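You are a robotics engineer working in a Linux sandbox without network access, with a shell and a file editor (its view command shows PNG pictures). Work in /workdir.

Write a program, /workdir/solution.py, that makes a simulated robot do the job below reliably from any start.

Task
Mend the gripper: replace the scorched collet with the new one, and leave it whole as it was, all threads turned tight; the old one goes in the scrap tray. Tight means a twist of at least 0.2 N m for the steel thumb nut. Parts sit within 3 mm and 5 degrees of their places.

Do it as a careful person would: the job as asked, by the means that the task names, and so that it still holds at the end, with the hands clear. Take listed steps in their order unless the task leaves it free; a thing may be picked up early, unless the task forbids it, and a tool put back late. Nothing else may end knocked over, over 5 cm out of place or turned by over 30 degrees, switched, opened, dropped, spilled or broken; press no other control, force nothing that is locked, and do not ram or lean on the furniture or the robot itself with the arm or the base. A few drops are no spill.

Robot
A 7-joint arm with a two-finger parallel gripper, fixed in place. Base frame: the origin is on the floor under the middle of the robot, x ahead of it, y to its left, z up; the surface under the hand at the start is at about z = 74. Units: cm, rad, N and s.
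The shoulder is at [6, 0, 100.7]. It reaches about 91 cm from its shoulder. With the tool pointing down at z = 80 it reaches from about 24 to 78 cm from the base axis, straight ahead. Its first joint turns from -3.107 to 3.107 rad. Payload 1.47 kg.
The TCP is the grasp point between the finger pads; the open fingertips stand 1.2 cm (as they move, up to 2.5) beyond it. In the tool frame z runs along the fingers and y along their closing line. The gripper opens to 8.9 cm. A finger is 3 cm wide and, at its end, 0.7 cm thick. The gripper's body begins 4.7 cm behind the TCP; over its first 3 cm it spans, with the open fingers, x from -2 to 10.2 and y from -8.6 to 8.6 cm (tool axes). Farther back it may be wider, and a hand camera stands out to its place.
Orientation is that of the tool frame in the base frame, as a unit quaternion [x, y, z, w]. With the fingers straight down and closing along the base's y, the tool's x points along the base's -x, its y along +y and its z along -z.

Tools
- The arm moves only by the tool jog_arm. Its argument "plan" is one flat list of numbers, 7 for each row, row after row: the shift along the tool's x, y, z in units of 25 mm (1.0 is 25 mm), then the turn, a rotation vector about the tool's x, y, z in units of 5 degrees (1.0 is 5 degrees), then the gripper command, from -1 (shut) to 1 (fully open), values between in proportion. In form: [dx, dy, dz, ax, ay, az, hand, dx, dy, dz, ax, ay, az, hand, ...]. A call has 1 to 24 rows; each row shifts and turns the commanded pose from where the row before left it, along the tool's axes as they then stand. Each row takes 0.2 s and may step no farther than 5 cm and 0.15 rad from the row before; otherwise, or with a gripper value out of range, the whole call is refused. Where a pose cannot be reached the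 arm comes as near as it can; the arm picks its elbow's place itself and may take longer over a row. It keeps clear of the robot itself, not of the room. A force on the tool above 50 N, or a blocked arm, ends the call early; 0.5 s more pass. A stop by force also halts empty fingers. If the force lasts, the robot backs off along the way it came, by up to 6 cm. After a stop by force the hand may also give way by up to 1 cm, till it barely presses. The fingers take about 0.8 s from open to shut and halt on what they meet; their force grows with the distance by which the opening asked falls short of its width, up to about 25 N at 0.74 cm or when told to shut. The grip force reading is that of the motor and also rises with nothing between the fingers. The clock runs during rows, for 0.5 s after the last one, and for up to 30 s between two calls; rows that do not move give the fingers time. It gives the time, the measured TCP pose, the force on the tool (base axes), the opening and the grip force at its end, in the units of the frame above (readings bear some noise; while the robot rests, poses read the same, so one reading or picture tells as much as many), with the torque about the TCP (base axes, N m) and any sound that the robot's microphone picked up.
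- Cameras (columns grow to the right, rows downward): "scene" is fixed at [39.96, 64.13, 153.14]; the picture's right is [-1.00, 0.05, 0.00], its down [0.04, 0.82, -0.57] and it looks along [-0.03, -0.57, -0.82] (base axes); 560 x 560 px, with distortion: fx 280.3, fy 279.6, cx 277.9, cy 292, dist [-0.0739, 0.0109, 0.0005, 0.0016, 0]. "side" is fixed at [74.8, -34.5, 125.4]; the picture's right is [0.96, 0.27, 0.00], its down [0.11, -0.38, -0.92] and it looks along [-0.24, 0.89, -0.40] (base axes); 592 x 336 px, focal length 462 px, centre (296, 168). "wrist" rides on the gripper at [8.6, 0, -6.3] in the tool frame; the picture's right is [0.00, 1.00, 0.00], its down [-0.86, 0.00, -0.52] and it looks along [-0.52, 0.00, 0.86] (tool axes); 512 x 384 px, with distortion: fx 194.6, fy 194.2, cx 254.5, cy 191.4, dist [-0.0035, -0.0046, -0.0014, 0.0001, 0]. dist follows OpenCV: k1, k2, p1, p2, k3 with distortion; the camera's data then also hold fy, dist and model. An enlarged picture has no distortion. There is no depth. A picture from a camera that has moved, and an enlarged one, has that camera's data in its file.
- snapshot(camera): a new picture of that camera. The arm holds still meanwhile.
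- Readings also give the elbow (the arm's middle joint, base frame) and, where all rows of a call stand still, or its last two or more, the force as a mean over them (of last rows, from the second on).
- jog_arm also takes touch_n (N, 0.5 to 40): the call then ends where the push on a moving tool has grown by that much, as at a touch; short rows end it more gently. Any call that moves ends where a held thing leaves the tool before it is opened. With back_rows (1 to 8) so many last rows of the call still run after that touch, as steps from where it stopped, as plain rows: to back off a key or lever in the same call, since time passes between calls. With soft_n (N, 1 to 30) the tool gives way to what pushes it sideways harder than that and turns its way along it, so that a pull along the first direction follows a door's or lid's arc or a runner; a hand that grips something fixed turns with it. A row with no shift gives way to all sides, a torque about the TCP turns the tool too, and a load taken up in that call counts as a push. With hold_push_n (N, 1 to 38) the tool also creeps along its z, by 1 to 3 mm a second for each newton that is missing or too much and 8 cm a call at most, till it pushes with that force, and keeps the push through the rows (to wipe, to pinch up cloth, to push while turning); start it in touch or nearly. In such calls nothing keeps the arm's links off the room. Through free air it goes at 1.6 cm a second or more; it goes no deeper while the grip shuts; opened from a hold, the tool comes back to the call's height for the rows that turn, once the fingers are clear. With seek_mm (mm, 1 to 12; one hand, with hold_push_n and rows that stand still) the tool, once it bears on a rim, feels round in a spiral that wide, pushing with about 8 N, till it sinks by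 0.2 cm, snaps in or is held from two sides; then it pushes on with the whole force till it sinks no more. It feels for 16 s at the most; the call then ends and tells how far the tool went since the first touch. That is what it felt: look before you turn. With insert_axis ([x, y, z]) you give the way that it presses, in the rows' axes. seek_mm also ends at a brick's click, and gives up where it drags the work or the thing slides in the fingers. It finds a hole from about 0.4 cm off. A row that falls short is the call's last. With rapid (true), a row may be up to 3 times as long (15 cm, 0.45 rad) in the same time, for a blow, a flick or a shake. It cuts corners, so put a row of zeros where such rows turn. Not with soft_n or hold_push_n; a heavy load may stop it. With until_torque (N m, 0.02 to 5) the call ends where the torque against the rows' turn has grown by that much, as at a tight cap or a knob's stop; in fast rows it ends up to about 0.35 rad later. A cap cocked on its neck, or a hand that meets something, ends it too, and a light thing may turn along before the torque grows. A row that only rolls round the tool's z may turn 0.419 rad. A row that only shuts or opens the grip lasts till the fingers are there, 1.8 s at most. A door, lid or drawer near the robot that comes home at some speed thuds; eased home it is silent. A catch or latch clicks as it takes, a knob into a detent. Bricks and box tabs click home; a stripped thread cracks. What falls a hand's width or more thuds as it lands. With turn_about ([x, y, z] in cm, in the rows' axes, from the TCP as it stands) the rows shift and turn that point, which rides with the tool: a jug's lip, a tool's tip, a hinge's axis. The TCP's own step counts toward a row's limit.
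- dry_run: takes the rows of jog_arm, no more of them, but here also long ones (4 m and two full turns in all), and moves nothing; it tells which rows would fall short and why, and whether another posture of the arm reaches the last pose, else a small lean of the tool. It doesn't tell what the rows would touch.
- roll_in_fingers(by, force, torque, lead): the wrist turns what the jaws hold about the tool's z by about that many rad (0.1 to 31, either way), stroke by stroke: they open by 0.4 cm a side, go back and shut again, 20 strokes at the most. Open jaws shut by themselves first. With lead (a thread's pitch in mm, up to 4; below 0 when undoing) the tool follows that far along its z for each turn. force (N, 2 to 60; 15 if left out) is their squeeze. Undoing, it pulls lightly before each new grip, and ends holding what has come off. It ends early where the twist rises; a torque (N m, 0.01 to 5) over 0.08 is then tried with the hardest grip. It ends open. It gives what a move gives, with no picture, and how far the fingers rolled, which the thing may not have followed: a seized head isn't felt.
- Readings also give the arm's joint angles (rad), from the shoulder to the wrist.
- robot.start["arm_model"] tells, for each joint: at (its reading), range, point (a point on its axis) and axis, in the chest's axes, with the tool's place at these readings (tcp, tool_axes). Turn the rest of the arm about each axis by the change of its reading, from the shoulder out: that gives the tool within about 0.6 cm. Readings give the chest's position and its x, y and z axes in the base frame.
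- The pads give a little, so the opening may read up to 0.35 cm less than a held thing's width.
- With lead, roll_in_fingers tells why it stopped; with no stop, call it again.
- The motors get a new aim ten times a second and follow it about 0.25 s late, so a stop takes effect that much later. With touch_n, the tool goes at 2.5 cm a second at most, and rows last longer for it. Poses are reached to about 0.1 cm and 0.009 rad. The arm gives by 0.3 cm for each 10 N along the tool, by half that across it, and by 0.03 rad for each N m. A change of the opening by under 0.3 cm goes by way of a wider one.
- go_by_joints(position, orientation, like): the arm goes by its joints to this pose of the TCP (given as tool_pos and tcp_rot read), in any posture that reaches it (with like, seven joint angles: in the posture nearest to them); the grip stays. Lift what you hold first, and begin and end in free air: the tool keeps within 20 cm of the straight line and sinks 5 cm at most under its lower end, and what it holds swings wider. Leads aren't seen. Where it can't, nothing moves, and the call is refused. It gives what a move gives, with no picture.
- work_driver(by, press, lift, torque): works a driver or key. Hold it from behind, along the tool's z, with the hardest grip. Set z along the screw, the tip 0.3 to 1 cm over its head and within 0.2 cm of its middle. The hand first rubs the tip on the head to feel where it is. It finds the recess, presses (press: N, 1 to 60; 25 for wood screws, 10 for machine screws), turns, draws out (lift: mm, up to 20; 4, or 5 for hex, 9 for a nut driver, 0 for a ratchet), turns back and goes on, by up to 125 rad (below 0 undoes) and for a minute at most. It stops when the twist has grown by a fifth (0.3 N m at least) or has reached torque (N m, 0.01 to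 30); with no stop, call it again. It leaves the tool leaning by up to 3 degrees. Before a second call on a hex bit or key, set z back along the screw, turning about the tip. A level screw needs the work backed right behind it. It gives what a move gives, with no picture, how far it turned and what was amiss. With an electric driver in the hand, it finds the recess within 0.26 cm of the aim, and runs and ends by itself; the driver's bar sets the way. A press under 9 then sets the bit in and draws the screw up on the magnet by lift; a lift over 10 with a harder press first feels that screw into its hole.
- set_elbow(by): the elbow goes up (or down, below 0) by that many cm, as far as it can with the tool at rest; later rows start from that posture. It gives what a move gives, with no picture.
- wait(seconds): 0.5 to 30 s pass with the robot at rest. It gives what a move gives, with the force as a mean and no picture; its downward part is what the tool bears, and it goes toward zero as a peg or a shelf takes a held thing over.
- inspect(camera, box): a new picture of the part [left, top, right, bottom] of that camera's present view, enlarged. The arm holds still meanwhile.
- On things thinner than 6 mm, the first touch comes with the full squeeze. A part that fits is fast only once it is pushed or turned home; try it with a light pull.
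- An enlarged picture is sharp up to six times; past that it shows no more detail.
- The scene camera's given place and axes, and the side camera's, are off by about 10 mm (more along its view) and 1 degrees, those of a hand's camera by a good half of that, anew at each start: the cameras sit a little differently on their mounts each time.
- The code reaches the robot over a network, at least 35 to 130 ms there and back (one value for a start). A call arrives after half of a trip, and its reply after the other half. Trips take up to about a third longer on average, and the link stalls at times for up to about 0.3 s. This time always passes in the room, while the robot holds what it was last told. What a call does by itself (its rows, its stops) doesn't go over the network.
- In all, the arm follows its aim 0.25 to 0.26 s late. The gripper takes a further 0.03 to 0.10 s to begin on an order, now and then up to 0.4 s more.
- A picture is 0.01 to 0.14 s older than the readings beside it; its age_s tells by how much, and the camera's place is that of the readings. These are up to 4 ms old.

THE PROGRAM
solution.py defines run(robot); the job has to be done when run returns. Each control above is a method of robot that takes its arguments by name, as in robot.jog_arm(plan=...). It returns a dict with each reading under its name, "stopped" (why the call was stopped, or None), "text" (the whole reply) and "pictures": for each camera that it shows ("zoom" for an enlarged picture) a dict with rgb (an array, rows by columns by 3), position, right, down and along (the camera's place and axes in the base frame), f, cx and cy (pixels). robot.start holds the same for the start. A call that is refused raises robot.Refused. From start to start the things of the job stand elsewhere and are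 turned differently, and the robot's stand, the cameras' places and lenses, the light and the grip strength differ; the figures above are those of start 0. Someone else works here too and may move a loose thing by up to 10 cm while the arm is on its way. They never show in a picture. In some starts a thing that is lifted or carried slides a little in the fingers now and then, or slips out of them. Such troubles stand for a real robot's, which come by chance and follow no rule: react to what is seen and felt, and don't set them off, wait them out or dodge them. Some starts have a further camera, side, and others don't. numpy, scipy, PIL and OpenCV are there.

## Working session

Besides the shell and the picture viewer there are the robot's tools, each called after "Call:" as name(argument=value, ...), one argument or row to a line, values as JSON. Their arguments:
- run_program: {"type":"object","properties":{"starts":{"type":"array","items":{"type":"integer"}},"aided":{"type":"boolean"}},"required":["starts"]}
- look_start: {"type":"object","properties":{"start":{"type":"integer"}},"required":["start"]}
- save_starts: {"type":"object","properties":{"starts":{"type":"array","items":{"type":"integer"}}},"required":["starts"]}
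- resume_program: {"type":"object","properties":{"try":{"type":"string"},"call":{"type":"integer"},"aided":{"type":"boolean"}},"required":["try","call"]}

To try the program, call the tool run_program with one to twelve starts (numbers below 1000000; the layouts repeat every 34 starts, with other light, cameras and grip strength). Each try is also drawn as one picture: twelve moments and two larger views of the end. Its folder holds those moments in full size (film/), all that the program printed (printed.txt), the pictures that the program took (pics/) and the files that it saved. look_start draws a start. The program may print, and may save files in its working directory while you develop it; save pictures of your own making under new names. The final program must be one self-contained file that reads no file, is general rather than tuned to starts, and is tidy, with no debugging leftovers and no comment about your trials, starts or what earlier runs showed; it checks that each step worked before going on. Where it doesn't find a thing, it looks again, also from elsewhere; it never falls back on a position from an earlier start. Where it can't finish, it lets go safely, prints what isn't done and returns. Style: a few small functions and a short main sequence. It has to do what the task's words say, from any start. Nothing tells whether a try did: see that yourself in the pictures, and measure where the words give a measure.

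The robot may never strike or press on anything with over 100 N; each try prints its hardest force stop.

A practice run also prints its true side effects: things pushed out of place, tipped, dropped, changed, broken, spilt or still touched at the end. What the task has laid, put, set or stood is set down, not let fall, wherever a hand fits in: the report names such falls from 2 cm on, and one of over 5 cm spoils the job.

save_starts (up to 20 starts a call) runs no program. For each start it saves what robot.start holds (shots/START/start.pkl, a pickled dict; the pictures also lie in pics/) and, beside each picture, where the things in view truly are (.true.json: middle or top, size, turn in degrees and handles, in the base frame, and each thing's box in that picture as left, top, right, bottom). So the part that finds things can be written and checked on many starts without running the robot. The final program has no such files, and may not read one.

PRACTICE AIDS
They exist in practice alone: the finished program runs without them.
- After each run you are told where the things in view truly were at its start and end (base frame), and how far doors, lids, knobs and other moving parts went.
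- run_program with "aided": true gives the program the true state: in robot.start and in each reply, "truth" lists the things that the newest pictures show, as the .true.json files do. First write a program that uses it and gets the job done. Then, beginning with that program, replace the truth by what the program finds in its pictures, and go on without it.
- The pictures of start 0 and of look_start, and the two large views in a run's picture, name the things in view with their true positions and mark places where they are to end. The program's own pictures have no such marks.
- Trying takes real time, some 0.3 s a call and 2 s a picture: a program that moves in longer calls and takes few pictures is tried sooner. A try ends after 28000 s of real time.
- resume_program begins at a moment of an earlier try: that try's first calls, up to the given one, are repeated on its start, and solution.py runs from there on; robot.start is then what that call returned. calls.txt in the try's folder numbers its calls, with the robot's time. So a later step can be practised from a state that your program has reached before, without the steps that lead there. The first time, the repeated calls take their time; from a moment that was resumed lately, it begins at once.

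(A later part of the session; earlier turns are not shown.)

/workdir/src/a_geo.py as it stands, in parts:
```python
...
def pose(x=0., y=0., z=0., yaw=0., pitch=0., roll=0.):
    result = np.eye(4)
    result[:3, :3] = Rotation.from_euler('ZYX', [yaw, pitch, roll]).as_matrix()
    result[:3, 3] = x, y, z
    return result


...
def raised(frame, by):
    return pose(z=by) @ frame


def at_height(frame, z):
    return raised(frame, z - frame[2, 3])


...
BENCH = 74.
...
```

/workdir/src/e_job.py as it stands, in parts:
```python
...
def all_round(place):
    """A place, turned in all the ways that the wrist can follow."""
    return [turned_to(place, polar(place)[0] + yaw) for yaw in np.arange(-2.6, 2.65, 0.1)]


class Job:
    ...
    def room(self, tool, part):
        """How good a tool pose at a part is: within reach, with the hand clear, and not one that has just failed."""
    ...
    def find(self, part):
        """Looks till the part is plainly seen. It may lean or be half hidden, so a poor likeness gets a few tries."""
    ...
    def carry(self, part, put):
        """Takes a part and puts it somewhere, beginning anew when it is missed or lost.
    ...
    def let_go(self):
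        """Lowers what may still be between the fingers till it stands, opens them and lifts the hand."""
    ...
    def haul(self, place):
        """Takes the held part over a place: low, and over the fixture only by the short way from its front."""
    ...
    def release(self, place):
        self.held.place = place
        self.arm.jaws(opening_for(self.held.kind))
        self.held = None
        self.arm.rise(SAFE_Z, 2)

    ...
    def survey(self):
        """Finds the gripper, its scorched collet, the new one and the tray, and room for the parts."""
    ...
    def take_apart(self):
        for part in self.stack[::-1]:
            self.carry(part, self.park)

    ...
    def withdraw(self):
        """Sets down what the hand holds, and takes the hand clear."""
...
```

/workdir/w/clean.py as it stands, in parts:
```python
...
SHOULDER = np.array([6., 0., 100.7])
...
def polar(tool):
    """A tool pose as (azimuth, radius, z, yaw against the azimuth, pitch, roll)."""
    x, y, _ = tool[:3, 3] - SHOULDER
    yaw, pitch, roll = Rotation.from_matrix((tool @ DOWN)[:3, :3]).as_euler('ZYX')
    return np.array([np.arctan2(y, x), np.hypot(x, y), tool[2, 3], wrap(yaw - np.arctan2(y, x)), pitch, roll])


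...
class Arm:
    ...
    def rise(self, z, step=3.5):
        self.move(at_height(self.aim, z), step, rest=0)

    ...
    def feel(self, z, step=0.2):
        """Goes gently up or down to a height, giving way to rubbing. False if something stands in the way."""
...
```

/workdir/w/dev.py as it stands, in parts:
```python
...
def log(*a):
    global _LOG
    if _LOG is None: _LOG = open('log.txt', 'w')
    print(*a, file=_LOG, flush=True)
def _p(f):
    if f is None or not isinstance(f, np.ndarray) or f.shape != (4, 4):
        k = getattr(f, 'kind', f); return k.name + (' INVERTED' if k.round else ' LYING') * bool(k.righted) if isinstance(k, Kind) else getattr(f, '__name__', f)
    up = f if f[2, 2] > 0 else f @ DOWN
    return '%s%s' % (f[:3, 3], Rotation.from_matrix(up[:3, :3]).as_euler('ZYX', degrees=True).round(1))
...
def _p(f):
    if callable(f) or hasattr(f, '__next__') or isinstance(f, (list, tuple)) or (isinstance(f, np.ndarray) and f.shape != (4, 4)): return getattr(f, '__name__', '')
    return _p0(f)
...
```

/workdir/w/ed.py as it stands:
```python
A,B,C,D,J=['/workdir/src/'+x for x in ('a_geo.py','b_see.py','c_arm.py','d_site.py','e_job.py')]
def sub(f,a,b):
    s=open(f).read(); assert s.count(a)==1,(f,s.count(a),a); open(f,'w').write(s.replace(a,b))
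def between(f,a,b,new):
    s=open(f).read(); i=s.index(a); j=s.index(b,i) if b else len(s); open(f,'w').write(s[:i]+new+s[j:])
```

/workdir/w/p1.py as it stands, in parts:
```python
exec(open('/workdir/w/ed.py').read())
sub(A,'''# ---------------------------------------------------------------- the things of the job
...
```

```bash
cd /workdir; cat src/e_job.py; cat w/x7.py; cat mk.sh
```

```text
# ---------------------------------------------------------------- the job

RIGHTING = 0.45     # the tool's pitch on a fallen part, from which it can turn by a quarter without meeting the bench


def grasp_pose(kind, place, pitch=0., aside=0.):
    """The tool's pose on a part. A hand that leans back or stands aside grips with a corner of its fingers."""
    lean, waist = abs(np.sin(pitch)), (kind.size[2] + kind.rims[:, 0, 2].min()) / 2
    corner = min(aside, waist / lean - 1.5) if aside else np.clip(3 * pitch, -1.2, 0)
    shift = 0 if pitch < RIGHTING else -0.3 if kind.round else kind.size[2] - 0.8
    tips = kind.grip + (1.5 + corner) * lean - kind.size[2]
    return place @ pose(shift, 0, tips, pitch=pitch) @ DOWN @ pose(-corner, 0, -fingertip(kind.size[1]))


def opening_for(kind):
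    return norm(kind.size[:2]) + 1.2 if kind.righted else kind.size[1] + 1.4


def attitudes(kind):
    """The ways in which a part may stand or lie. A nut on its head comes first, as it looks like an upright one too."""
    while kind.righted:
        kind = kind.righted
    fallen = [other for other in FALLEN if other.name == kind.name]
    return [other for other in fallen if other.round] + [kind] + [other for other in fallen if not other.round]


def all_round(place):
    """A place, turned in all the ways that the wrist can follow."""
    return [turned_to(place, polar(place)[0] + yaw) for yaw in np.arange(-2.6, 2.65, 0.1)]


class Job:
    def __init__(self, robot):
        self.arm = Arm(robot)
        self.held = self.grip = None      # the part in the hand, and its pose in the tool's frame
        self.tried = []                   # grasps that have failed since the last good one

    # ------------------------------------------------------------ what stands where

    def part(self, kind, x, top):
        """A part of the stack. Its frames are turned as the hand will be that takes it."""
        home, spot = self.fixture @ pose(x, 0, top), self.bench.reserve(kind)
        if polar(spot)[3] < -np.pi / 2:
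            home, spot = home @ pose(yaw=np.pi), spot @ pose(yaw=np.pi)
        if kind is NUT:
            home = turned_to(home, polar(home)[0] - SWING)
        return Part(kind, home, home, spot)

    def boxes(self, but):
        """The fixture and all loose things but one, as (top, size)."""
        boxes = [(part.place, part.kind.size) for part in self.parts if part is not but]
        if but is not self.tray:
            boxes += [(self.tray.place @ top, size) for top, size in TRAY_BOXES]
        return boxes + [(self.fixture @ top, size) for top, size in FIXTURE_BOXES]

    def ground(self, points, but, margin=0.):
        """The height of what is known to lie under points."""
        return np.max([np.where(beside(points, top, size) < margin, top[2, 3], self.fixture[2, 3])
                       for top, size in self.boxes(but)], 0)

    def rests(self, part, kind, place):
        """Whether a part at this place would neither float nor stand inside another thing."""
        return abs(self.ground(place[:3, 3], part) + kind.size[2] - place[2, 3]) < 0.15

    def in_tray(self, part):
        return beside(part.place[:3, 3], self.tray.place, TRAY.size) < -1

    def room(self, tool, part):
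        """How good a tool pose at a part is: within reach, with the hand clear, and not one that has just failed."""
        points = apply(tool, hand_outline(opening_for(part.kind)))
        boxes = [*self.boxes(part), (self.fixture @ AIR_FITTINGS[0], AIR_FITTINGS[1])]
        clear = min(gap(points, *box).min() for box in boxes)
        yaw, pitch = polar(tool)[3:5]
        return (2 * min(1.5, reach_left(tool), reach_left(at_height(tool, SAFE_Z)))
                + np.interp(clear, [-5, 0, 0.3, 1.2], [-8, -3, 0.3, 1.2]) - 2 * self.bench.crowding(points)
                - 0.1 * max(0, 30 - norm(points[-1, :2] - SHOULDER[:2])) - 0.1 * apart(tool, part.place)
                + (0.9 if pitch > 0.4 else 0.3 * (pitch - (pitch < -0.01)))
                - np.interp(abs(yaw), [0, SWING, 2.8, 2.9], [0, 0.05, 0.4, 9])
                - sum(1.5 * np.exp(-2 * norm(tool - other) ** 2) for other in self.tried))

    def roomiest(self, places):
        """The best of several places for the held part. A fallen one needs room to be set right, too."""
        part, kind = self.held, self.held.kind
        return max(places, key=lambda place: self.room(place @ inv(self.grip), part)
                   + (self.room(grasp_pose(kind, place, RIGHTING), part) if kind.righted else 0))

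    # ------------------------------------------------------------ finding

    def sightings(self, part, view, middle, levels=(), spread=16):
        """Places in a picture that look like the part, on the bench or on other levels; the likeliest first."""
        found = [(score, kind, place) for kind, z in product(attitudes(part.kind), {self.fixture[2, 3], *levels})
                 for score, place in candidates(view, kind, at_height(middle, z + kind.size[2]), spread)
                 if score > 0.45 and self.rests(part, kind, place)]
        return [place for _, _, place in sorted(found, key=itemgetter(0), reverse=True)]

    def guesses(self, part):
        """Where a loose thing may be: where it was last, then ever farther off, on the bench or on what lies there."""
        yield part.place
        shelves = [top for top, size in self.boxes(part) if min(size[:2]) > 4 and part.kind.small]
        spots = [self.fixture @ pose(x, y) for x, y in product((-36, -18, 0, 18, 36), (-22, -6, 10))]
        given = []
        for spot in [part.place] + sorted(spots, key=lambda spot: apart(spot, part.place)):
            view = self.arm.look(spot, 16 + part.kind.size[0] / 2, HIGH_Z)
            levels = [top[2, 3] for top in shelves if apart(top, spot) < 22]
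            for place in self.sightings(part, view, spot, levels)[:6]:
                if all(apart(place, other) > 1 for other in given):
                    given.append(place)
                    yield place

    def look_closely(self, part, guess):
        """The ways in which a part seems to rest near a place: (score, kind, place)."""
        ground = at_height(guess, self.ground(guess[:3, 3], part))
        view = self.arm.look(raised(ground, part.kind.size[2]), 5 + part.kind.size[0] / 2)
        for kind in attitudes(part.kind):
            score, place = recognise(view, kind, raised(ground, kind.size[2]))
            if self.rests(part, kind, place):
                yield score, kind, place

    def find(self, part):
        """Looks till the part is plainly seen. It may lean or be half hidden, so a poor likeness gets a few tries."""
        best = (0,)
        for seen in (seen for guess in self.guesses(part) for seen in self.look_closely(part, guess)):
            best = max(best, seen, key=itemgetter(0))
            if best[0] > 0.7:
                break
        if best[0] < (0.56 if len(self.tried) < 6 else 0.7):
            raise Trouble(f"the {part.kind.name} can't be found")
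        _, part.kind, place = best
        turned = not part.kind.righted and np.cos(heading(place) - heading(part.place)) < 0
        part.place = place @ pose(yaw=np.pi * turned)

    def still_there(self, part):
        """Looks once more from where the hand is, past the fingers."""
        view = self.arm.view(part.place, part.kind.size[0] / 2 + 1.5)
        score, place = recognise(view, part.kind.shape, part.place, 0.5)
        part.place = place if score > 0.4 else part.place
        return score > 0.4

    def at_home(self, part, sure=0.55):
        return recognise(self.arm.look(part.home, 5 + part.kind.size[0] / 2), part.kind, part.home, 0.2)[0] > sure

    # ------------------------------------------------------------ taking

    def grasps(self, part):
        """The tool poses in which a part may be gripped. Those that lean forward are for setting it right."""
        kind, place = part.kind, part.place
        if place is part.home:
            return [grasp_pose(kind, place)]
        if not kind.small:
            return [grasp_pose(kind, place @ pose(x)) for x in (0, -2, 2)]
        turns, pitches = all_round(place), np.arange(0, -1, -0.15)
        ways = [*product(turns, pitches), *product(turns, pitches - 0.02, [1.1]), *product(turns, [-0.02], [-1.1])]
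        if kind.righted:
            ends = [place, place @ pose(yaw=np.pi)] if kind.righted is SPACER else [place]
            ways += product(turns if kind.round else ends, [RIGHTING])
        return [grasp_pose(kind, *way) for way in ways]

    def take(self, part):
        """Grips a part, undoes it if need be, and lifts it clear. Gives the pitch of the hand."""
        arm, kind, loose = self.arm, part.kind, part.place is not part.home
        grasp = max(self.grasps(part), key=lambda tool: self.room(tool, part))
        self.tried.append(grasp)
        pitch = polar(grasp)[4]
        askew = kind.righted and pitch < 0.4
        arm.jaws(opening_for(kind))
        above = raised(grasp, kind.size[2] + (2 if kind.righted else 0.6))
        arm.travel(above)
        arm.settle(above, 0.08)
        if not arm.feel(grasp[2, 3], 0.3) and arm.z > grasp[2, 3] + 0.3:
            raise Missed(f'something is in the way at the {kind.name}')
        if loose and not kind.righted and not self.still_there(part) and not kind.small:
            raise Missed(f'the {kind.name} is no longer there')
        arm.jaws(0)
        if abs(arm.width - kind.size[1]) > 0.35 and not askew:
            raise Missed(f'the {kind.name} is gripped badly')
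        x, _, z = (inv(arm.tool) @ part.place)[:3, 3]
        yaw = heading(part.place) - heading(grasp) if askew else 0
        self.held, self.grip = part, pose(x, 0, z) @ DOWN @ pose(pitch=-pitch) @ pose(yaw=yaw)
        if kind is NUT and not loose:
            self.unscrew(part)
        self.draw_out(part)
        if not arm.feel(self.clear_height(arm.tool), 0.4):
            raise Missed(f"the {kind.name} doesn't come free")
        self.tried.clear()
        return pitch

    def draw_out(self, part):
        """Takes a part that is gripped at the fixture's foot out from under what overhangs it."""
        x, _, z = (inv(self.fixture) @ part.place)[:3, 3]
        out = (part.place - self.fixture @ pose(np.clip(x, *STUDS)))[:2, 3]
        if z < 5.5 and norm(out) < 6:
            self.arm.move(pose(*out * (6 / norm(out) - 1), 0.3) @ self.arm.aim, 0.3, touch_n=6)

    def drag(self, plate):
        """Pulls a plate that lies too near the fixture away from it, with a corner of the fingers in a hole."""
        hole = max((plate.place @ pose(x) for x in PINS[1:3]), key=lambda hole: (inv(self.fixture) @ hole)[0, 3])
        corner = turned_to(hole, heading(self.fixture) + np.pi / 2) @ pose(-0.7, pitch=LOOK) @ DOWN
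        pull = pose(*-max(11.5 + (inv(self.fixture) @ hole)[1, 3], 3) * self.fixture[:3, 1])
        self.arm.jaws(0.1)
        self.arm.travel(raised(corner @ pose(1.5, 0, -fingertip(0)), 2))
        self.arm.feel(self.arm.z - 4.5)
        self.arm.rise(self.arm.z + 0.15)
        self.arm.move(pull @ self.arm.aim, 0.3, touch_n=12)
        plate.place = pull @ plate.place

    def carry(self, part, put):
        """Takes a part and puts it somewhere, beginning anew when it is missed or lost.

        A part that has fallen over, or that can't be taken squarely from the bench, is first stood on its spot.
        """
        for _ in range(16):
            try:
                if part.place is not part.home:
                    self.find(part)
                if part is self.old and self.in_tray(part):
                    return
                x, y, z = (inv(self.fixture) @ part.place)[:3, 3] - [0, 0, part.kind.size[2]]
                if not part.kind.small and abs(x) < 18 and -10.5 < y < 0 and z < 2:
                    self.drag(part)
                    continue
                pitch = self.take(part)
                if pitch > 0.4:
                    self.set_right()
                elif part.kind.righted or put == self.seat and (pitch < -0.01 or z > 0.2):
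                    self.park()
                else:
                    return put()
            except Missed:
                self.recover(part)
        raise Trouble(f"the {part.kind.name} couldn't be moved")

    def let_go(self):
        """Lowers what may still be between the fingers till it stands, opens them and lifts the hand."""
        arm = self.arm
        with suppress(Missed):
            if self.held:
                arm.jaws(0)
                arm.feel(BENCH, 0.3)
        self.held = None
        arm.jaws(arm.opening or min(arm.width + 1.4, OPEN))
        with suppress(Missed):
            arm.feel(max(arm.z, SAFE_Z), 0.5)

    def recover(self, part):
        """Frees the hand after a miss. A part that was missed or lost at its own place may still be there."""
        near_home = part.place is part.home and self.arm.width > EMPTY
        if self.held:
            part.place = at_height(turned_to(self.arm.tool @ self.grip, heading(part.place)), part.place[2, 3])
            near_home = apart(part.place, part.home) < 4
        self.let_go()
        part.place = part.home if near_home and self.at_home(part, 0.33) else part.place.copy()

    # ------------------------------------------------------------ putting

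    def clear_height(self, tool):
        """The least height of the tool at which the hand and what it holds pass safely over everything."""
        kind = self.held.kind
        foot = apply(self.grip, kind.rims[:, 0] - [0, 0, kind.size[2]])
        points = apply(tool, np.vstack([hand_outline(kind.size[1]), foot]))
        under = np.maximum(self.ground(points, self.held, 2), self.fixture[2, 3] + 2.8)
        return tool[2, 3] + (under + 1.8 - points[:, 2]).max()

    def haul(self, place):
        """Takes the held part over a place: low, and over the fixture only by the short way from its front."""
        arm, goal = self.arm, place @ inv(self.grip)
        gates = [pose(*-10 * self.fixture[:3, 1]) @ tool for tool in (arm.aim, goal)
                 if beside(tool[:3, 3], self.fixture, STRIPPER.size) < 0 and apart(arm.tool, goal) > 1]
        for stop in gates + [goal]:
            z = max(map(self.clear_height, [arm.tool] + arm.path(stop, 1.5)))
            arm.rise(z, 2.5)
            arm.move(at_height(stop, z), 2.5)

    def release(self, place):
        self.held.place = place
        self.arm.jaws(opening_for(self.held.kind))
        self.held = None
        self.arm.rise(SAFE_Z, 2)

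    def set_down(self, place):
        """Lowers the held part till it stands, and lets go. False if it meets something else."""
        depth = (place @ inv(self.grip))[2, 3]
        self.haul(place)
        self.arm.feel(depth + 0.8, 0.5)
        if self.arm.feel(depth - 1.5, 0.12) or self.arm.z > depth + 1.3:
            return False
        self.release(at_height(turned_to(self.arm.tool @ self.grip, heading(place)), place[2, 3]))
        return True

    def park(self):
        part = self.held
        for _ in range(3):
            spot = at_height(part.spot, self.fixture[2, 3] + part.kind.size[2])
            part.place = spot
            if self.set_down(self.roomiest(all_round(spot)) if part.kind.small else spot):
                return
            part.spot = turned_to(self.bench.reserve(part.kind), heading(part.spot))
        raise Trouble(f"the {part.kind.name} can't be set down")

    def set_right(self):
        """Parks a fallen part with a quarter turn toward upright."""
        was, self.held.kind = self.held.kind, self.held.kind.righted
        down, up = (kind.size[2] / 2 * kind.round for kind in (was, was.righted))
        self.grip = self.grip @ pose(z=-down, pitch=np.pi / 2) @ pose(z=up)
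        self.park()

    def scrap(self):
        for _ in range(4):
            floor = raised(self.tray.place, TRAY_FLOOR - TRAY.size[2] + self.held.kind.size[2])
            self.old.place = floor
            floor = self.roomiest(turned_to(floor @ pose(x, y), polar(floor)[0]) @ pose(pitch=pitch)
                                  for x, y, pitch in product(range(-3, 4), range(-2, 3), (0, -0.15, -0.3, -0.45)))
            self.haul(floor)
            if self.still_there(self.tray) and self.set_down(floor):
                return
            self.find(self.tray)
        raise Trouble("the scorched collet can't be put in the tray")

    def gauge(self):
        """Measures how the part lies between the fingers."""
        kind, guess = self.held.kind, self.arm.tool @ self.grip
        self.grip = inv(self.arm.tool) @ measure(self.arm.view(guess, kind.size[0] / 2 + 1.5), kind.shape, guess)

    def seat(self):
        """Slides the held part down its pin or studs."""
        arm, part = self.arm, self.held
        place = part.home @ (pose(z=THREAD, yaw=2 * SWING) if part.kind is NUT else pose())
        tip = self.fixture[2, 3] + (PIN_TOP if part is self.new else STUD_TOP)
        entry = at_height(place, tip + part.kind.size[2] + 0.3)
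        self.haul(place)
        for x, y in ((0, 0), (0, 0), (.15, 0), (-.15, 0), (0, .15), (0, -.15), (.3, 0), (-.3, 0)):
            self.gauge()
            arm.settle(entry @ pose(x, y) @ inv(self.grip))
            depth = (place @ inv(self.grip))[2, 3]
            arm.feel(depth - 0.4)
            if arm.z < depth + 0.3 and (part.kind is not NUT or self.run_down(part)):
                return self.release(part.home)
            arm.feel(self.clear_height(arm.tool), 0.4)
        self.park()
        raise Missed(f"the {part.kind.name} doesn't go home")

    # ------------------------------------------------------------ the nuts

    def stroke(self, nut, angle, rate=0.4, **stops):
        """Grips a nut anew and turns it along its thread, clockwise from above. Gives the angle that the hand went."""
        def place(turned):
            height = np.clip(nut.place[2, 3] - nut.home[2, 3] - turned * LEAD / (2 * np.pi), 0, THREAD)
            return turned_to(raised(nut.home, height), polar(nut.home)[0] + angle / 2 - turned)

        self.arm.jaws(opening_for(NUT))
        self.arm.spin(grasp_pose(NUT, place(0)))
        self.arm.settle(grasp_pose(NUT, place(0)), 0.1)
        self.arm.jaws(0)
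        self.arm.spin(grasp_pose(NUT, place(angle)), rate, **stops)
        turned = angle / 2 - polar(self.arm.tool)[3]
        nut.place = place(turned)
        return turned

    def comes_off(self):
        """Pulls lightly at the nut in the hand."""
        return self.arm.move(raised(self.arm.aim, 0.9), 0.15, touch_n=6)

    def unscrew(self, nut):
        for _ in range(20):
            self.stroke(nut, -2 * SWING)
            if self.comes_off():
                return
        raise Trouble("a thumb nut doesn't come off")

    def run_down(self, nut):
        """Screws a nut to just short of its seat, as one nut alone would tilt the stack. False if it doesn't catch."""
        nut.place = raised(nut.home, THREAD)
        self.stroke(nut, 2 * SWING)
        if self.comes_off():
            return False
        for _ in range(10):
            self.stroke(nut, 2 * SWING, until_torque=TIGHT)
            if nut.place[2, 3] < nut.home[2, 3] + 1.2 * LEAD:
                return True
        raise Trouble('a thumb nut jams on its thread')

    def tighten(self, nut):
        """Gives a nut a short stroke. If it resists at once it is tight, and is turned on till the fingers slip."""
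        above = raised(grasp_pose(NUT, turned_to(nut.home, polar(nut.home)[0] + SWING / 2)), 2)
        self.arm.travel(above)
        self.arm.settle(above, 0.08)
        if not self.arm.feel(above[2, 3] - 1.9, 0.3):
            raise Missed('something is in the way at a thumb nut')
        tight = self.stroke(nut, SWING, 0.11, until_torque=TIGHT) < 0.6
        if tight:
            self.stroke(nut, 1.6, 0.05)
        self.arm.jaws(opening_for(NUT))
        return tight

    # ------------------------------------------------------------ the steps

    def survey(self):
        """Finds the gripper, its scorched collet, the new one and the tray, and room for the parts."""
        arm = self.arm
        self.fixture = find_fixture(arm)
        views = [arm.look(self.fixture @ pose(x, y), 50, HIGH_Z) for x, y in ((-22, -14), (22, -14), (0, 0))]
        self.bench = Bench(views, self.fixture)
        keeper, stripper = self.part(KEEPER, 0, KEEPER_TOP), self.part(STRIPPER, 0, COLLET_TOP)
        self.nuts = [self.part(NUT, x, COLLET_TOP + NUT.size[2]) for x in STUDS]
        spacers = [self.part(SPACER, x, KEEPER_TOP + SPACER.size[2]) for x in STUDS]
        self.stack = [keeper, *spacers, stripper, *self.nuts]
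        self.new = self.part(NEW_COLLET, find_scorched(arm, self.fixture), COLLET_TOP)
        self.old = Part(OLD_COLLET, self.new.home, self.new.home, self.new.spot)
        self.tray = Part(TRAY, self.fixture)
        self.parts = [*self.stack, self.old, self.new]
        for part in (self.new, self.tray):
            seen = (place for view in views[::-1] for place in self.sightings(part, view, self.fixture, spread=36))
            part.place = next(seen, self.fixture)
            self.find(part)

    def take_apart(self):
        for part in self.stack[::-1]:
            self.carry(part, self.park)

    def change_collet(self):
        self.carry(self.old, self.scrap)
        self.carry(self.new, self.seat)

    def put_together(self):
        for part in self.stack:
            self.carry(part, self.seat)

    def tighten_nuts(self):
        """Tightens the nuts in turn, till each has been found tight three times."""
        tight = dict.fromkeys(self.nuts, 0)
        for nut in self.nuts * 14:
            try:
                tight[nut] += self.tighten(nut)
            except Missed:
                self.let_go()
            if min(tight.values()) >= 3:
                return
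        raise Trouble("the thumb nuts don't get tight")

    def check(self):
        for part in (self.new, *self.stack[-3:]):
            if not self.at_home(part):
                raise Trouble(f"the {part.kind.name} isn't in its place")
        self.find(self.old)
        if not self.in_tray(self.old):
            raise Trouble("the scorched collet isn't in the tray")

    def withdraw(self):
        """Sets down what the hand holds, and takes the hand clear."""
        with suppress(Trouble):
            if self.held and self.arm.feel(SAFE_Z):
                self.park()
        self.let_go()
        self.arm.unwind(polar(self.arm.tool)[0])


def run(robot):
    job = Job(robot)
    steps = [job.survey, job.take_apart, job.change_collet, job.put_together, job.tighten_nuts, job.check]
    try:
        while steps:
            steps[0]()
            steps.pop(0)
    except (Trouble, robot.Refused) as trouble:
        print(f'Stopped: {trouble}. Not done: {", ".join(step.__name__.replace("_", " ") for step in steps)}.')
    with suppress(Trouble, robot.Refused):
        job.withdraw()

# ---- parts on the base's ledge
import random
SEED = 1
def _true(job, part, near):
    job.arm.look(near, 14)
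    c = [t for t in _T['truth'] if part.kind.name in t['name'] and 'centre' in t and t['centre'][2] < 80]
    c = [t for t in c if all(norm(np.array(t['centre'][:2]) - p.place[:2, 3]) > 0.5 for p in job.parts if p is not part)]
    return min(c, key=lambda t: norm(np.array(t['centre'][:2]) - near[:2, 3])) if c else None
_W = dict(takes=[], force=None)
_grasps7 = Job.grasps
def _grasps8(self, part):
    if _W['force']: return [grasp_pose(part.kind, p, _W['force'], 1.1) for p in all_round(part.place) if abs(polar(p)[3]) < 1]
    return _grasps7(self, part)
Job.grasps = _grasps8
def _clear(job, t, part): return min(gap(apply(t, hand_outline(opening_for(part.kind))), *b).min() for b in job.boxes(part))
def _cycle(job, part, rnd):
    arm = job.arm
    for _ in range(1):
        def drop():
            spot = at_height(part.spot, job.fixture[2, 3] + part.kind.size[2])
            tilt = -1.15 - polar(arm.tool)[4]
            ways = [p @ pose(pitch=tilt) for p in all_round(spot) if abs(polar(p)[3]) < 1.3]
            part.place = spot
            ways = sorted(ways, key=lambda p: -job.room(raised(p, 1.2) @ inv(job.grip), part))[:8]
            job.haul(raised(rnd.choice(ways), 1.2))
            arm.feel(BENCH - 2, 0.3); arm.rise(arm.z + 0.2)
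            job.release(spot)
        job.carry(part, drop)
    if part.place is part.home: job.carry(part, job.park)
    job.find(part)
    if part.kind is NUT_ON_EDGE and rnd.random() < 0.6:
        part.place = part.place @ pose(0.35, yaw=np.pi)
        try:
            if job.take(part) > 0.4: job.set_right()
            else: job.park()
        except Missed: job.recover(part)
    _W['takes'] = []
    for _ in range(3):
        job.find(part)
        _W['force'] = rnd.choice([-0.32, -0.47]) if part.kind.size[2] > 1 else -0.02
        try:
            job.take(part)
            for k in range(60):
                p = job.fixture @ pose((-1 if k < 40 else 1) * rnd.uniform(4.3, 9), rnd.uniform(-4.4, -3), 1 + part.kind.size[2])
                p = max(all_round(p), key=lambda q: _clear(job, q @ inv(job.grip), part) - 9 * (abs(polar(q @ inv(job.grip))[3]) > 2.5))
                if _clear(job, p @ inv(job.grip), part) > 0.1: break
            q = pose(*-3 * job.fixture[:3, 1]) @ p
            job.haul(q); arm.feel((q @ inv(job.grip))[2, 3] + 0.3, 0.5)
            if not arm.move(raised(p, 0.25) @ inv(job.grip), 0.2, touch_n=3): log('WALL harness: touch on the way in'); arm.move(pose(*-0.2 * job.fixture[:3, 1]) @ arm.aim)
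            arm.feel(BENCH, 0.12); job.release(at_height(turned_to(arm.tool @ job.grip, heading(p)), p[2, 3]))
            break
        except Missed: job.recover(part)
        finally: _W['force'] = None
    t = _true(job, part, part.place)
    n = len(_SHOTS) - 1; t0 = _T['t']; pre = _W['takes']; _W['takes'] = []
    desc = '%s shot %d %s %s' % (part.kind.name, n, pre, t and (apply(inv(job.fixture), np.array(t['centre'])).round(1).tolist(), t['tilt'], round(t['yaw'] - np.degrees(heading(job.fixture))) % 360))
    log('WALLCASE', desc)
    def put():
        if polar(arm.tool)[4] < -0.01: job.park(); raise Missed('again')
        job.park()
    try: job.carry(part, put); res = 'ok'
    except Trouble as e: res = 'FAILED %s' % e; job.let_go()
    log('WALL', desc, res, 'in %.0f s' % (_T['t'] - t0), _W['takes'])
    return res
_take6 = Job.take
def _take7(self, part):
    try: r = _take6(self, part)
    except Missed as e: _W['takes'].append('%.2f %s' % (polar(self.tried[-1])[4], str(e)[-22:])); raise
    _W['takes'].append(round(float(r), 2)); return r
Job.take = _take7
def _main(robot):
    job = Job(robot); job.survey()
    rnd = random.Random(int(abs(job.arm.mount).sum() * 1e6) + SEED)
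    def cycles(part, n):
        for _ in range(n):
            if _T['t'] > 1500: return
            try: res = _cycle(job, part, rnd)
            except Trouble as e: log('WALL harness trouble', e); res = 'x'; job.let_go()
            if res not in (None, 'ok'): return
    job.carry(job.new, job.park)
    cycles(job.stack[-1], 3)
    for part in job.stack[::-1][1:3]: job.carry(part, job.park)
    cycles(job.stack[2], 1)
    job.withdraw()
_run = _main
#!/bin/sh
cd /workdir; cat src/a_geo.py src/b_see.py src/c_arm.py src/d_site.py src/e_job.py > w/clean.py
if [ "$1" = clean ]; then cp w/clean.py solution.py; else cat w/clean.py w/dev.py $1 > solution.py; fi
python3 -c "exec(open('/workdir/solution.py').read())"; wc -l w/clean.py
```

```bash
cd /workdir; grep -c "meet the robot's body" runs/*/log.txt | grep -v ':0'; echo; grep -h "meet the robot's body" runs/*/log.txt | cut -c1-330 | awk 'NR%3==1' | head -40
```

```text
runs/025_start6/log.txt:3
runs/035_start21/log.txt:5
runs/038_start19/log.txt:1
runs/039_start19/log.txt:2
runs/040_start19/log.txt:32

     . 1130.0 [27.74 49.94 82.48][ 54.7 -58.6   0.3] aim [-0.73  0.5  -0.13] F [0.4, 0.4, 0.2] Tz 0.03 w 1.47 27.4 q3 -1.166 q5 3.011 q7 -2.145 ez 118.89 {'out of reach, approached as far as the arm can': "row 3 (row 3: the arm would meet the robot's body; short by 0.4 cm and 0.105 rad)"}
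     . 1708.3 [-1.07 34.53 82.39][ 39.5 -31.1  -0.2] aim [-0.5  -0.75 -0.08] F [0.4, -0.5, -0.8] Tz -0.01 w 1.53 21.0 q3 0.358 q5 -0.916 q7 2.073 ez 130.31 {'out of reach, approached as far as the arm can': "row 10 (row 10: the arm would meet the robot's body; short by 0.3 cm and 0.122 rad)"}
     . 2038.0 [-1.35 34.45 82.45][ 81.1 -36.   -0.3] aim [0. 0. 0.] F [1.0, 0.5, -0.6] Tz 0.04 w 1.5 21.1 q3 2.121 q5 -1.874 q7 1.943 ez 127.92 {'out of reach, approached as far as the arm can': "row 1 (row 1: the arm would meet the robot's body; short by 0.5 cm and 0.0 rad)"}
     . 1648.3 [ 4.12 49.45 83.92][ 88.5 -53.   -0.1] aim [0. 0. 0.] F [0.3, 0.2, -0.3] Tz -0.02 w 1.48 27.7 q3 -1.04 q5 3.063 q7 -2.798 ez 128.3 {'out of reach, approached as far as the arm can': "row 7 (row 7: the arm would meet the robot's body; short by 0.4 cm and 0.017 rad)"}
     . 1279.9 [-7.82 33.42 82.42][ 82.7 -22.3   0.2] aim [0. 0. 0.] F [-0.1, -0.5, 0.0] Tz -0.01 w 1.47 28.0 q3 2.039 q5 -1.29 q7 1.58 ez 128.32 {'out of reach, approached as far as the arm can': "row 9 (row 9: the arm would meet the robot's body; short by 0.2 cm and 0.105 rad)"}
     . 1421.2 [-7.31 34.15 82.6 ][ 59.1 -22.5   0.1] aim [0. 0. 0.] F [-0.1, -0.1, 0.0] Tz 0.0 w 1.48 28.0 q3 2.194 q5 -1.035 q7 1.859 ez 129.66 {'out of reach, approached as far as the arm can': "row 8 (row 8: the arm would meet the robot's body; short by 0.2 cm and 0.052 rad)"}
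     . 1478.7 [-7.08 34.16 82.18][ 58.7 -25.7  -0. ] aim [0. 0. 0.] F [-0.4, 0.0, 0.0] Tz -0.02 w 2.88 0.2 q3 1.772 q5 -1.466 q7 2.124 ez 122.26 {'out of reach, approached as far as the arm can': "row 1 (row 1: the arm would meet the robot's body; short by 2.6 cm and 0.0 rad)"}
     . 1521.4 [-7.06 34.13 82.05][ 58.6 -25.7   0.5] aim [0. 0. 0.] F [-0.3, 0.0, -0.3] Tz 0.0 w 2.85 0.1 q3 1.765 q5 -1.492 q7 2.133 ez 121.33 {'out of reach, approached as far as the arm can': "row 1 (row 1: the arm would meet the robot's body; short by 2.6 cm and 0.0 rad)"}
     . 1565.5 [-7.05 34.17 84.24][ 58.7 -25.5   0. ] aim [0. 0. 0.] F [-0.8, 0.6, 0.6] Tz -0.05 w 2.9 0.1 q3 1.833 q5 -1.491 q7 2.093 ez 117.49 {'out of reach, approached as far as the arm can': "row 1 (row 1: the arm would meet the robot's body; short by 2.9 cm and 0.0 rad)"}
     . 1606.2 [-7.13 34.05 82.18][ 58.7 -25.5   0.3] aim [0. 0. 0.] F [0.2, -0.8, 0.5] Tz -0.01 w 2.9 0.0 q3 1.761 q5 -1.51 q7 2.128 ez 119.91 {'out of reach, approached as far as the arm can': "row 1 (row 1: the arm would meet the robot's body; short by 2.6 cm and 0.0 rad)"}
     . 1649.9 [-7.24 34.37 88.14][ 58.6 -25.7   0.4] aim [0. 0. 0.] F [0.5, -0.1, -0.4] Tz 0.01 w 2.87 0.0 q3 1.953 q5 -1.546 q7 2.068 ez 107.73 {'out of reach, approached as far as the arm can': "row 1 (row 1: the arm would meet the robot's body; short by 0.4 cm and 0.0 rad)"}
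     . 1693.2 [-7.26 34.22 83.31][ 59.3 -25.7   0.3] aim [0. 0. 0.] F [0.1, 0.4, 0.8] Tz 0.02 w 2.88 0.0 q3 1.798 q5 -1.529 q7 2.107 ez 117.23 {'out of reach, approached as far as the arm can': "row 13 (row 13: the arm would meet the robot's body; short by 0.4 cm and 0.0 rad)"}
     . 1770.2 [-7.14 34.24 82.34][ 59.4 -25.6   0.1] aim [0. 0. 0.] F [0.0, 0.0, -0.2] Tz 0.0 w 1.48 27.7 q3 1.82 q5 -1.377 q7 2.082 ez 125.78 {'out of reach, approached as far as the arm can': "row 9 (row 9: the arm would meet the robot's body; short by 0.4 cm and 0.105 rad)"}
     . 1813.9 [-7.16 34.15 82.26][ 58.8 -25.5   0.3] aim [0. 0. 0.] F [-0.2, -0.2, -0.1] Tz 0.0 w 1.47 28.0 q3 1.801 q5 -1.405 q7 2.101 ez 124.49 {'out of reach, approached as far as the arm can': "row 9 (row 9: the arm would meet the robot's body; short by 0.4 cm and 0.105 rad)"}
     . 1854.3 [-7.02 34.26 82.6 ][ 58.7 -22.5   0.2] aim [0. 0. 0.] F [-0.5, 0.9, -0.1] Tz -0.01 w 1.47 28.6 q3 2.304 q5 -0.998 q7 1.833 ez 130.38 {'out of reach, approached as far as the arm can': "row 8 (row 8: the arm would meet the robot's body; short by 0.2 cm and 0.052 rad)"}
```

```bash
cd /workdir; cat w/dev.py; grep -h "roomiest" runs/0[2-4]*/log.txt | sed -e 's/.*polar \[//' -e 's/\].*//' | awk '$5<-0.9' | sort -k2 -n | head -40
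```

```text
# ================================================================ DEV LOGGING
import pickle, time, traceback
np.set_printoptions(suppress=True, precision=2, linewidth=200)
_LOG = None; _SHOTS = []; _T = {'t': 0, 'truth': []}
def log(*a):
    global _LOG
    if _LOG is None: _LOG = open('log.txt', 'w')
    print(*a, file=_LOG, flush=True)
def _p(f):
    if f is None or not isinstance(f, np.ndarray) or f.shape != (4, 4):
        k = getattr(f, 'kind', f); return k.name + (' INVERTED' if k.round else ' LYING') * bool(k.righted) if isinstance(k, Kind) else getattr(f, '__name__', f)
    up = f if f[2, 2] > 0 else f @ DOWN
    return '%s%s' % (f[:3, 3], Rotation.from_matrix(up[:3, :3]).as_euler('ZYX', degrees=True).round(1))
_note = Arm.note
def _note2(self, r, aim=None):
    _T['t'] = r['t']
    try: _note(self, r, aim)
    finally:
        ex = {k: v for k, v in r.items() if k not in ('text', 'pictures', 'truth', 'chest position', 'chest axes', 't', 'tool_pos', 'tcp_rot', 'contact_force', 'torque', 'gripper_width', 'grasp_force', 'joint angles', 'elbow', "joints allow a turn about the tool's z of", 'mean force', 'arm_model') and v}
        log('     .', r['t'], _p(self.tool), 'aim', (self.aim - self.tool)[:3, 3], 'F', r['contact_force'], 'Tz', r['torque'][2], 'w', r['gripper_width'], r['grasp_force'], 'q3', r['joint angles'][2], 'q5', r['joint angles'][4], 'q7', r['joint angles'][6], 'ez', r['elbow'][2], str(ex)[:330].replace('the force on the tool changed by as much as was asked', 'touch') if ex else '')
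Arm.note = _note2
_view = Arm.view
def _view2(self, place, span):
    robot = self.robot
    class R:
        def inspect(s, **k):
            r = robot.inspect(**k); _T['truth'] = r.get('truth', [])
            pic = dict(r['pictures']['zoom']); pic['png'] = cv2.imencode('.png', pic.pop('rgb'))[1]
            _SHOTS.append(dict(pic=pic, tool=self.tool, mount=self.mount, place=place, truth=_T['truth'], t=_T['t'], tag='<'.join([f.name for f in traceback.extract_stack()[-4::-1] if f.name != 'g'][:2])))
            log('   shot', len(_SHOTS) - 1, k['box']); return r
    self.robot = R()
    try: return _view(self, place, span)
    finally: self.robot = robot
Arm.view = _view2
def _truth(kind, place):
    c = [t for t in _T['truth'] if kind.name in t['name'] and 'centre' in t]
    if not c or place is None: return 'truth %s' % [(t['centre'], t['yaw'], t['tilt']) for t in c]
    t = min(c, key=lambda t: norm(t['centre'][:2] - place[:2, 3]))
    return 'ERR %s yaw %s tilt %s' % (raised(place, 0)[:3, 3] - place[:3, 2] * kind.size[2] / 2 * (kind.round or not kind.righted) - t['centre'], t['yaw'], t['tilt'])
def _wrap(owner, name, ind, extra=None):
    f = owner[name] if isinstance(owner, dict) else getattr(owner, name)
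    def g(*a, **k):
        args = [_p(x) for x in a if not isinstance(x, (Job, Arm, View, Bench))]
        if not extra: log(ind + name.upper(), _T['t'], *args)
        t0 = time.process_time()
        try: r = f(*a, **k)
        except Exception as e:
            log(ind + name.upper(), 'RAISED', repr(e)); raise
        if extra: log(ind + name, *args, '->', extra(a, r), '(%.1fs)' % (time.process_time() - t0))
        return r
    g.__name__ = name
    owner.__setitem__(name, g) if isinstance(owner, dict) else setattr(owner, name, g)
G = globals()
for n in ('survey', 'take_apart', 'change_collet', 'put_together', 'tighten_nuts', 'check', 'withdraw', 'carry', 'recover'): _wrap(Job, n, '')
for n in ('find', 'take', 'seat', 'set_down', 'scrap', 'unscrew', 'set_right', 'release', 'let_go', 'drag'): _wrap(Job, n, ' ')
_wrap(Job, 'tighten', '', lambda a, r: '%.2f' % r)
_wrap(Job, 'stroke', '   ', lambda a, r: '%.2f z %.2f' % (r, a[0].arm.z))
_wrap(Job, 'run_down', ' ', lambda a, r: r)
_wrap(Job, 'roomiest', '  ', lambda a, r: '%s polar %s room %.1f' % (_p(r), polar(r @ inv(a[0].grip)), a[0].room(r @ inv(a[0].grip), a[0].held)))
_wrap(Job, 'grasps', '  ', lambda a, r: (lambda t: '%s polar %s room %.1f' % (_p(t), polar(t), a[0].room(t, a[1])))(max(r, key=lambda t: a[0].room(t, a[1]))))
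_wrap(Bench, 'reserve', '  ', lambda a, r: '%s local %s' % (_p(r), (inv(a[0].fixture) @ r)[:2, 3]))
_wrap(Arm, 'feel', '   ', lambda a, r: '%s z %.2f' % (r, a[0].z))
_wrap(Arm, 'settle', '   ', lambda a, r: 'off %s' % ((a[0].tool - a[1])[:3, 3]))
_wrap(G, 'calibrate', ' ', lambda a, r: '%s %s' % (_p(r), _truth(STRIPPER, None)))
_wrap(G, 'fit', '     ', lambda a, r: '%s %.2f' % (r[0].round(3).tolist(), r[1]))
_fit = G['fit']
_wrap(G, 'recognise', '  ', lambda a, r: '%.2f %s %s' % (r[0], _p(r[1]), _truth(a[1], r[1] if r[0] > 0.5 else None)))
_wrap(G, 'measure', '  ', lambda a, r: 'moved %s %s' % (_p(inv(a[2]) @ r), _truth(a[1], r)))
_wrap(Job, 'at_home', '  ', lambda a, r: r)
_wrap(Job, 'sightings', '  ', lambda a, r: [_p(x) for x in r])
_wrap(Job, 'haul', '  '); _wrap(Arm, 'unwind', '  ')
_wrap(G, 'candidates', '   ', lambda a, r: ['%.2f %s' % (x[0], x[1][:3, 3]) for x in r[:3]])
_wrap(G, 'tint', '   ', lambda a, r: '%.2f' % r)
_p0 = _p
def _p(f):
    if callable(f) or hasattr(f, '__next__') or isinstance(f, (list, tuple)) or (isinstance(f, np.ndarray) and f.shape != (4, 4)): return getattr(f, '__name__', '')
    return _p0(f)
_run = run
def run(robot):
    try: _run(robot)
    except Exception:
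        log(traceback.format_exc()); raise
    finally: pickle.dump(_SHOTS, open('shots.pkl', 'wb'))
 0.22 34.6  76.2  -0.95 -1.12  0.  
 1.79 34.62 76.06 -0.95 -1.12 -0.  
-0.42 34.63 76.16 -0.95 -1.12  0.  
-0.42 34.63 76.23 -0.95 -1.12 -0.  
-0.42 34.63 76.25 -0.95 -1.12  0.  
 1.79 34.66 76.1  -0.95 -1.12 -0.  
-0.43 34.68 76.3  -0.95 -1.12  0.  
-0.43 34.68 76.32 -0.95 -1.12  0.  
 0.08 34.69 76.04 -0.95 -1.12  0.  
-0.43 34.69 76.12 -0.95 -1.12 -0.  
-0.43 34.7  76.37 -0.95 -1.12 -0.  
 0.23 34.81 76.03 -1.06 -1.12  0.  
-0.11 34.82 75.93 -1.06 -1.12  0.  
-0.44 34.87 76.21 -0.95 -1.12  0.  
-0.44 34.87 76.31 -0.95 -1.12  0.  
-0.44 34.87 76.31 -0.95 -1.12  0.  
 1.99 34.89 76.09 -0.95 -1.12 -0.  
-0.44 34.89 76.26 -0.95 -1.12 -0.  
 1.99 34.9  76.06 -0.95 -1.12 -0.  
 1.99 34.9  76.24 -0.95 -1.12 -0.  
-0.44 34.9  76.17 -0.95 -1.12  0.  
-0.44 34.9  76.19 -0.95 -1.12  0.  
 1.99 34.92 76.1  -0.95 -1.12 -0.  
-0.44 34.92 76.3  -0.95 -1.12 -0.  
 1.99 34.94 76.09 -0.95 -1.12 -0.  
-0.44 34.94 76.33 -0.94 -1.12  0.  
 1.99 34.95 76.15 -0.95 -1.12 -0.  
 1.99 34.96 76.08 -0.95 -1.12 -0.  
-0.44 34.96 76.37 -0.94 -1.12  0.  
-0.44 34.96 76.41 -0.94 -1.12  0.  
-0.44 34.96 76.42 -0.94 -1.12  0.  
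 1.99 34.97 76.14 -0.95 -1.12 -0.  
-0.44 34.97 76.37 -0.94 -1.12  0.  
 1.99 34.98 76.12 -0.95 -1.12 -0.  
 1.99 34.98 76.17 -0.95 -1.12 -0.  
 1.99 34.99 76.04 -0.95 -1.12 -0.  
 1.99 34.99 76.13 -0.95 -1.12 -0.  
 1.99 35.   76.12 -0.95 -1.12 -0.  
-0.44 35.   76.3  -0.94 -1.12  0.  
 1.98 35.01 76.09 -0.95 -1.12 -0.  
```

View /workdir/runs/040_start19/film.png

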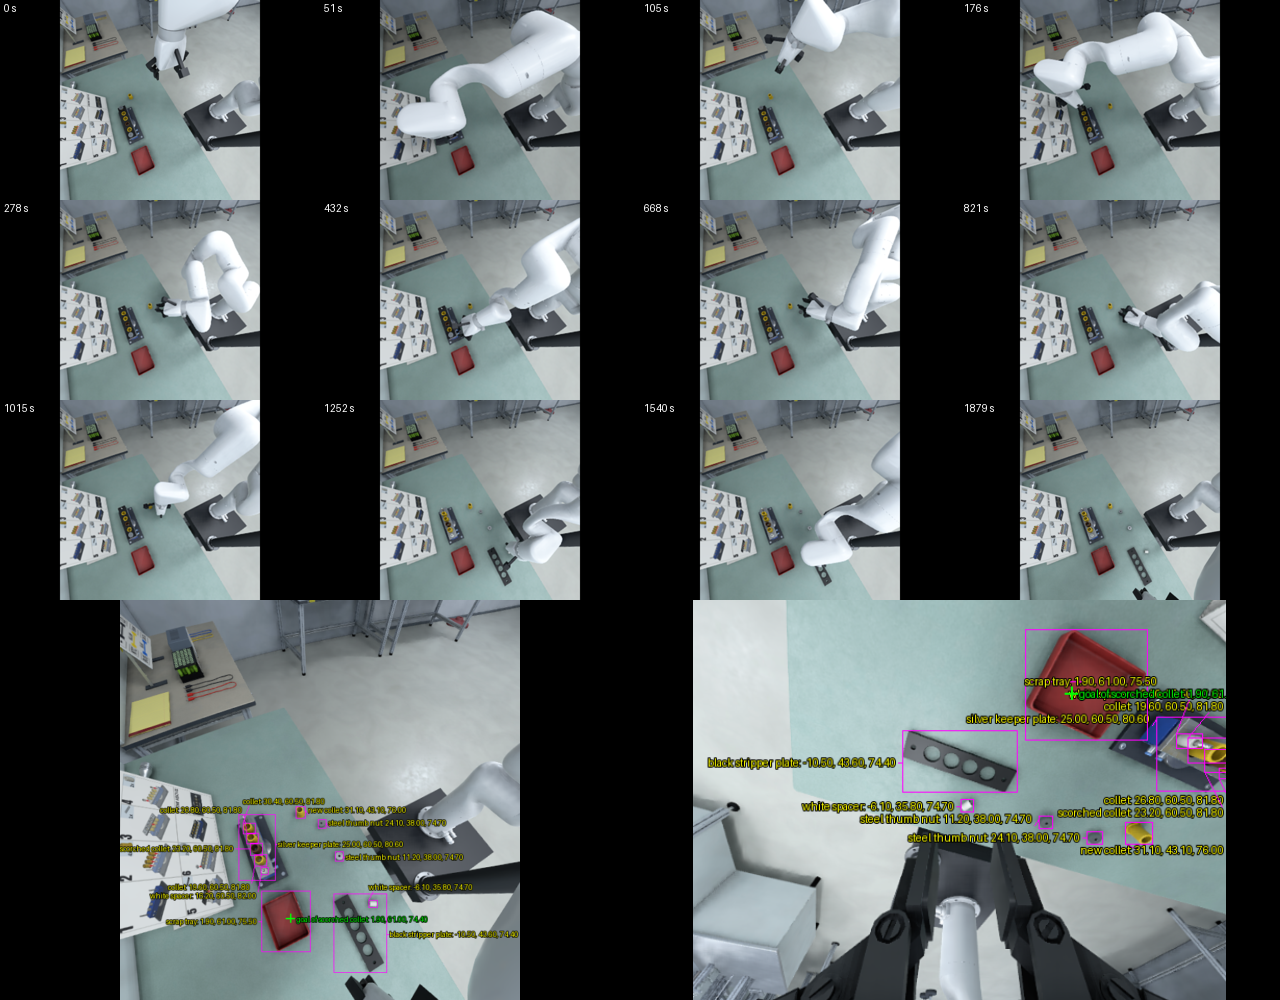

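```bash
cd /workdir; python3 - <<'E'
import re,glob,numpy as np
seen={}
for f in sorted(glob.glob('runs/0[2-4]*/log.txt')):
    s=int(re.search(r'start(\d+)',f).group(1))%34
    L=[l for l in open(f) if l.lstrip().startswith('reserve')][:7]
    if len(L)==7: seen[s]=(f,L)
for s,(f,L) in sorted(seen.items()):
    out=[]
    for l in L:
        p=np.array(re.search(r'-> \[([^\]]*)\]',l).group(1).split(),float)
        out.append('%5.2f/%2.0f'%(np.arctan2(p[1],p[0]-6),np.hypot(p[0]-6,p[1])))
    print(s,f[5:8],' '.join(out))
E
```

```text
0 035 -0.10/62  0.75/39  0.24/45  1.09/49  0.05/46  0.17/53  0.31/37
1 036 -0.96/62  0.49/44 -0.49/36 -0.75/43 -0.69/62 -0.17/36  0.07/36
2 026 -0.10/62  0.80/39  0.26/44  0.17/52  0.05/45  0.80/48  0.44/47
3 040  0.25/43 -1.02/62 -0.49/36 -0.75/44 -0.21/36  0.20/53 -0.06/51
4 026 -0.09/62  0.55/40  1.10/40  0.12/46  1.20/49  0.25/51  0.11/62
5 035 -0.91/58 -0.46/36 -0.64/61  0.67/41  0.43/36  0.17/36  0.20/62
6 035  0.07/62  1.35/56  0.96/44  0.67/44  0.39/47  0.21/47  1.16/42
7 035 -0.99/61 -0.48/36 -0.78/62  0.25/62 -0.88/44  0.03/36 -0.76/50
8 026 -0.49/36 -0.97/57  0.06/41 -0.16/44 -0.89/41 -0.71/49  0.12/48
9 026 -0.10/62  0.71/39  0.22/46  1.10/48  0.81/49  0.03/46  0.17/54
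10 026  1.26/54  0.03/62  0.85/44  0.56/45  0.31/48  1.05/41  1.15/62
11 026 -0.05/62  1.29/52  0.87/39  0.54/40  0.25/45  1.20/62  1.12/37
12 035 -0.96/62  0.60/36 -0.71/42 -0.69/62  0.07/36  0.34/62  0.12/62
13 028 -0.96/62 -0.49/36  0.51/36 -0.69/62  0.11/36 -0.89/44 -0.72/51
14 040 -0.10/62  0.71/39  0.22/46  1.08/50  1.13/42  0.03/46  0.17/54
15 028  1.34/57  0.07/62  0.44/46  0.99/44  0.77/40  0.24/47  1.19/43
16 028 -0.99/61 -0.49/36  0.25/36 -0.77/62  0.35/45  0.01/39 -0.89/44
17 028 -0.96/62  0.51/42 -0.49/36 -0.75/43 -0.69/62 -0.17/36  0.07/36
18 028  1.18/51 -0.07/62  0.77/39  0.44/41  0.19/46  1.04/37  1.12/61
19 040  0.69/61  1.93/46  1.44/38  1.13/42  0.90/45  1.94/36  1.04/50
20 028 -0.96/62 -0.48/36  0.43/36 -0.69/62  0.10/36 -0.89/44 -0.72/50
21 035  1.81/49  1.23/39  0.69/62  0.76/52  1.76/61  1.74/36  1.63/58
22 028  0.01/62  0.88/44  0.33/49  1.15/55  0.46/42  0.52/49  1.00/54
23 028 -0.99/61  0.40/40 -0.34/36 -0.83/44 -0.77/62 -0.66/36 -0.08/36
24 031 -0.05/62  1.28/52  0.88/38  0.55/40  0.26/45  1.14/38  0.21/62
25 031  1.25/55  0.03/62  0.86/43  0.40/47  0.63/46  1.08/42  0.98/60
26 040  0.07/62  1.32/58  0.97/44  0.43/46  0.70/43  1.31/46  0.23/46
27 031  0.37/43 -0.48/36 -0.98/62 -0.94/51  0.30/53  0.05/50 -0.83/62
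28 040  0.01/62  0.93/44  0.44/47  0.23/47  0.34/54  0.54/39  0.59/50
29 031  1.34/56  0.07/62  0.96/44  0.67/44  0.39/47  1.10/61  1.17/42
30 031  0.07/62  1.36/55  0.68/44  0.40/47  1.03/41  0.21/47  0.33/62
31 040 -0.05/62  0.54/40  1.11/43  1.35/46  0.11/45  0.21/62  0.22/51
32 031 -0.10/62  0.73/39  0.22/45  1.08/50  0.82/49  0.17/54  0.04/46
33 031  1.08/50 -0.10/62  0.27/44  0.65/39  1.03/62  1.03/37  0.87/59
```

```bash
cd /workdir; cp -r src src_040; python3 - <<'E'
exec(open('/workdir/w/ed.py').read())
sub(J,"""        yaw, pitch = polar(tool)[3:5]
        return""","""        yaw, pitch = polar(tool)[3:5]
        ahead, aside, _ = points[-1] - SHOULDER
        return""")
sub(J,"30 - norm(points[-1, :2] - SHOULDER[:2]))","30 - np.hypot(max(ahead, 0), aside))")
E
cat > w/x8.py <<'E'

# ---- fallen small parts set right on their own spots
import random
def _main(robot):
    job = Job(robot); job.survey(); arm = job.arm
    rnd = random.Random(3)
    job.take_apart()
    for part in [*job.stack[1:3], *job.nuts, job.new]:
        def drop():
            spot = at_height(part.spot, job.fixture[2, 3] + part.kind.size[2])
            tilt = -1.15 - polar(arm.tool)[4]
            ways = [p @ pose(pitch=tilt) for p in all_round(spot) if abs(polar(p)[3]) < 1.3]
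            part.place = spot
            ways = sorted(ways, key=lambda p: -job.room(raised(p, 1.2) @ inv(job.grip), part))[:3]
            job.haul(raised(rnd.choice(ways), 1.2))
            arm.feel(BENCH - 2, 0.3); arm.rise(arm.z + 0.2)
            job.release(spot)
        try:
            job.carry(part, drop); t0 = _T['t']
            job.find(part); was = _p(part)
            job.carry(part, job.park); log('WALL', was, polar(part.spot)[:2], 'ok in %.0f s' % (_T['t'] - t0))
        except Trouble as e: log('WALL FAILED', e); job.let_go()
    job.withdraw()
_run = _main
E
./mk.sh w/x8.py; grep -n "ahead" src/e_job.py
```

```text
1087 w/clean.py
76:        ahead, aside, _ = points[-1] - SHOULDER
79:                - 0.1 * max(0, 30 - np.hypot(max(ahead, 0), aside)) - 0.1 * apart(tool, part.place)
```

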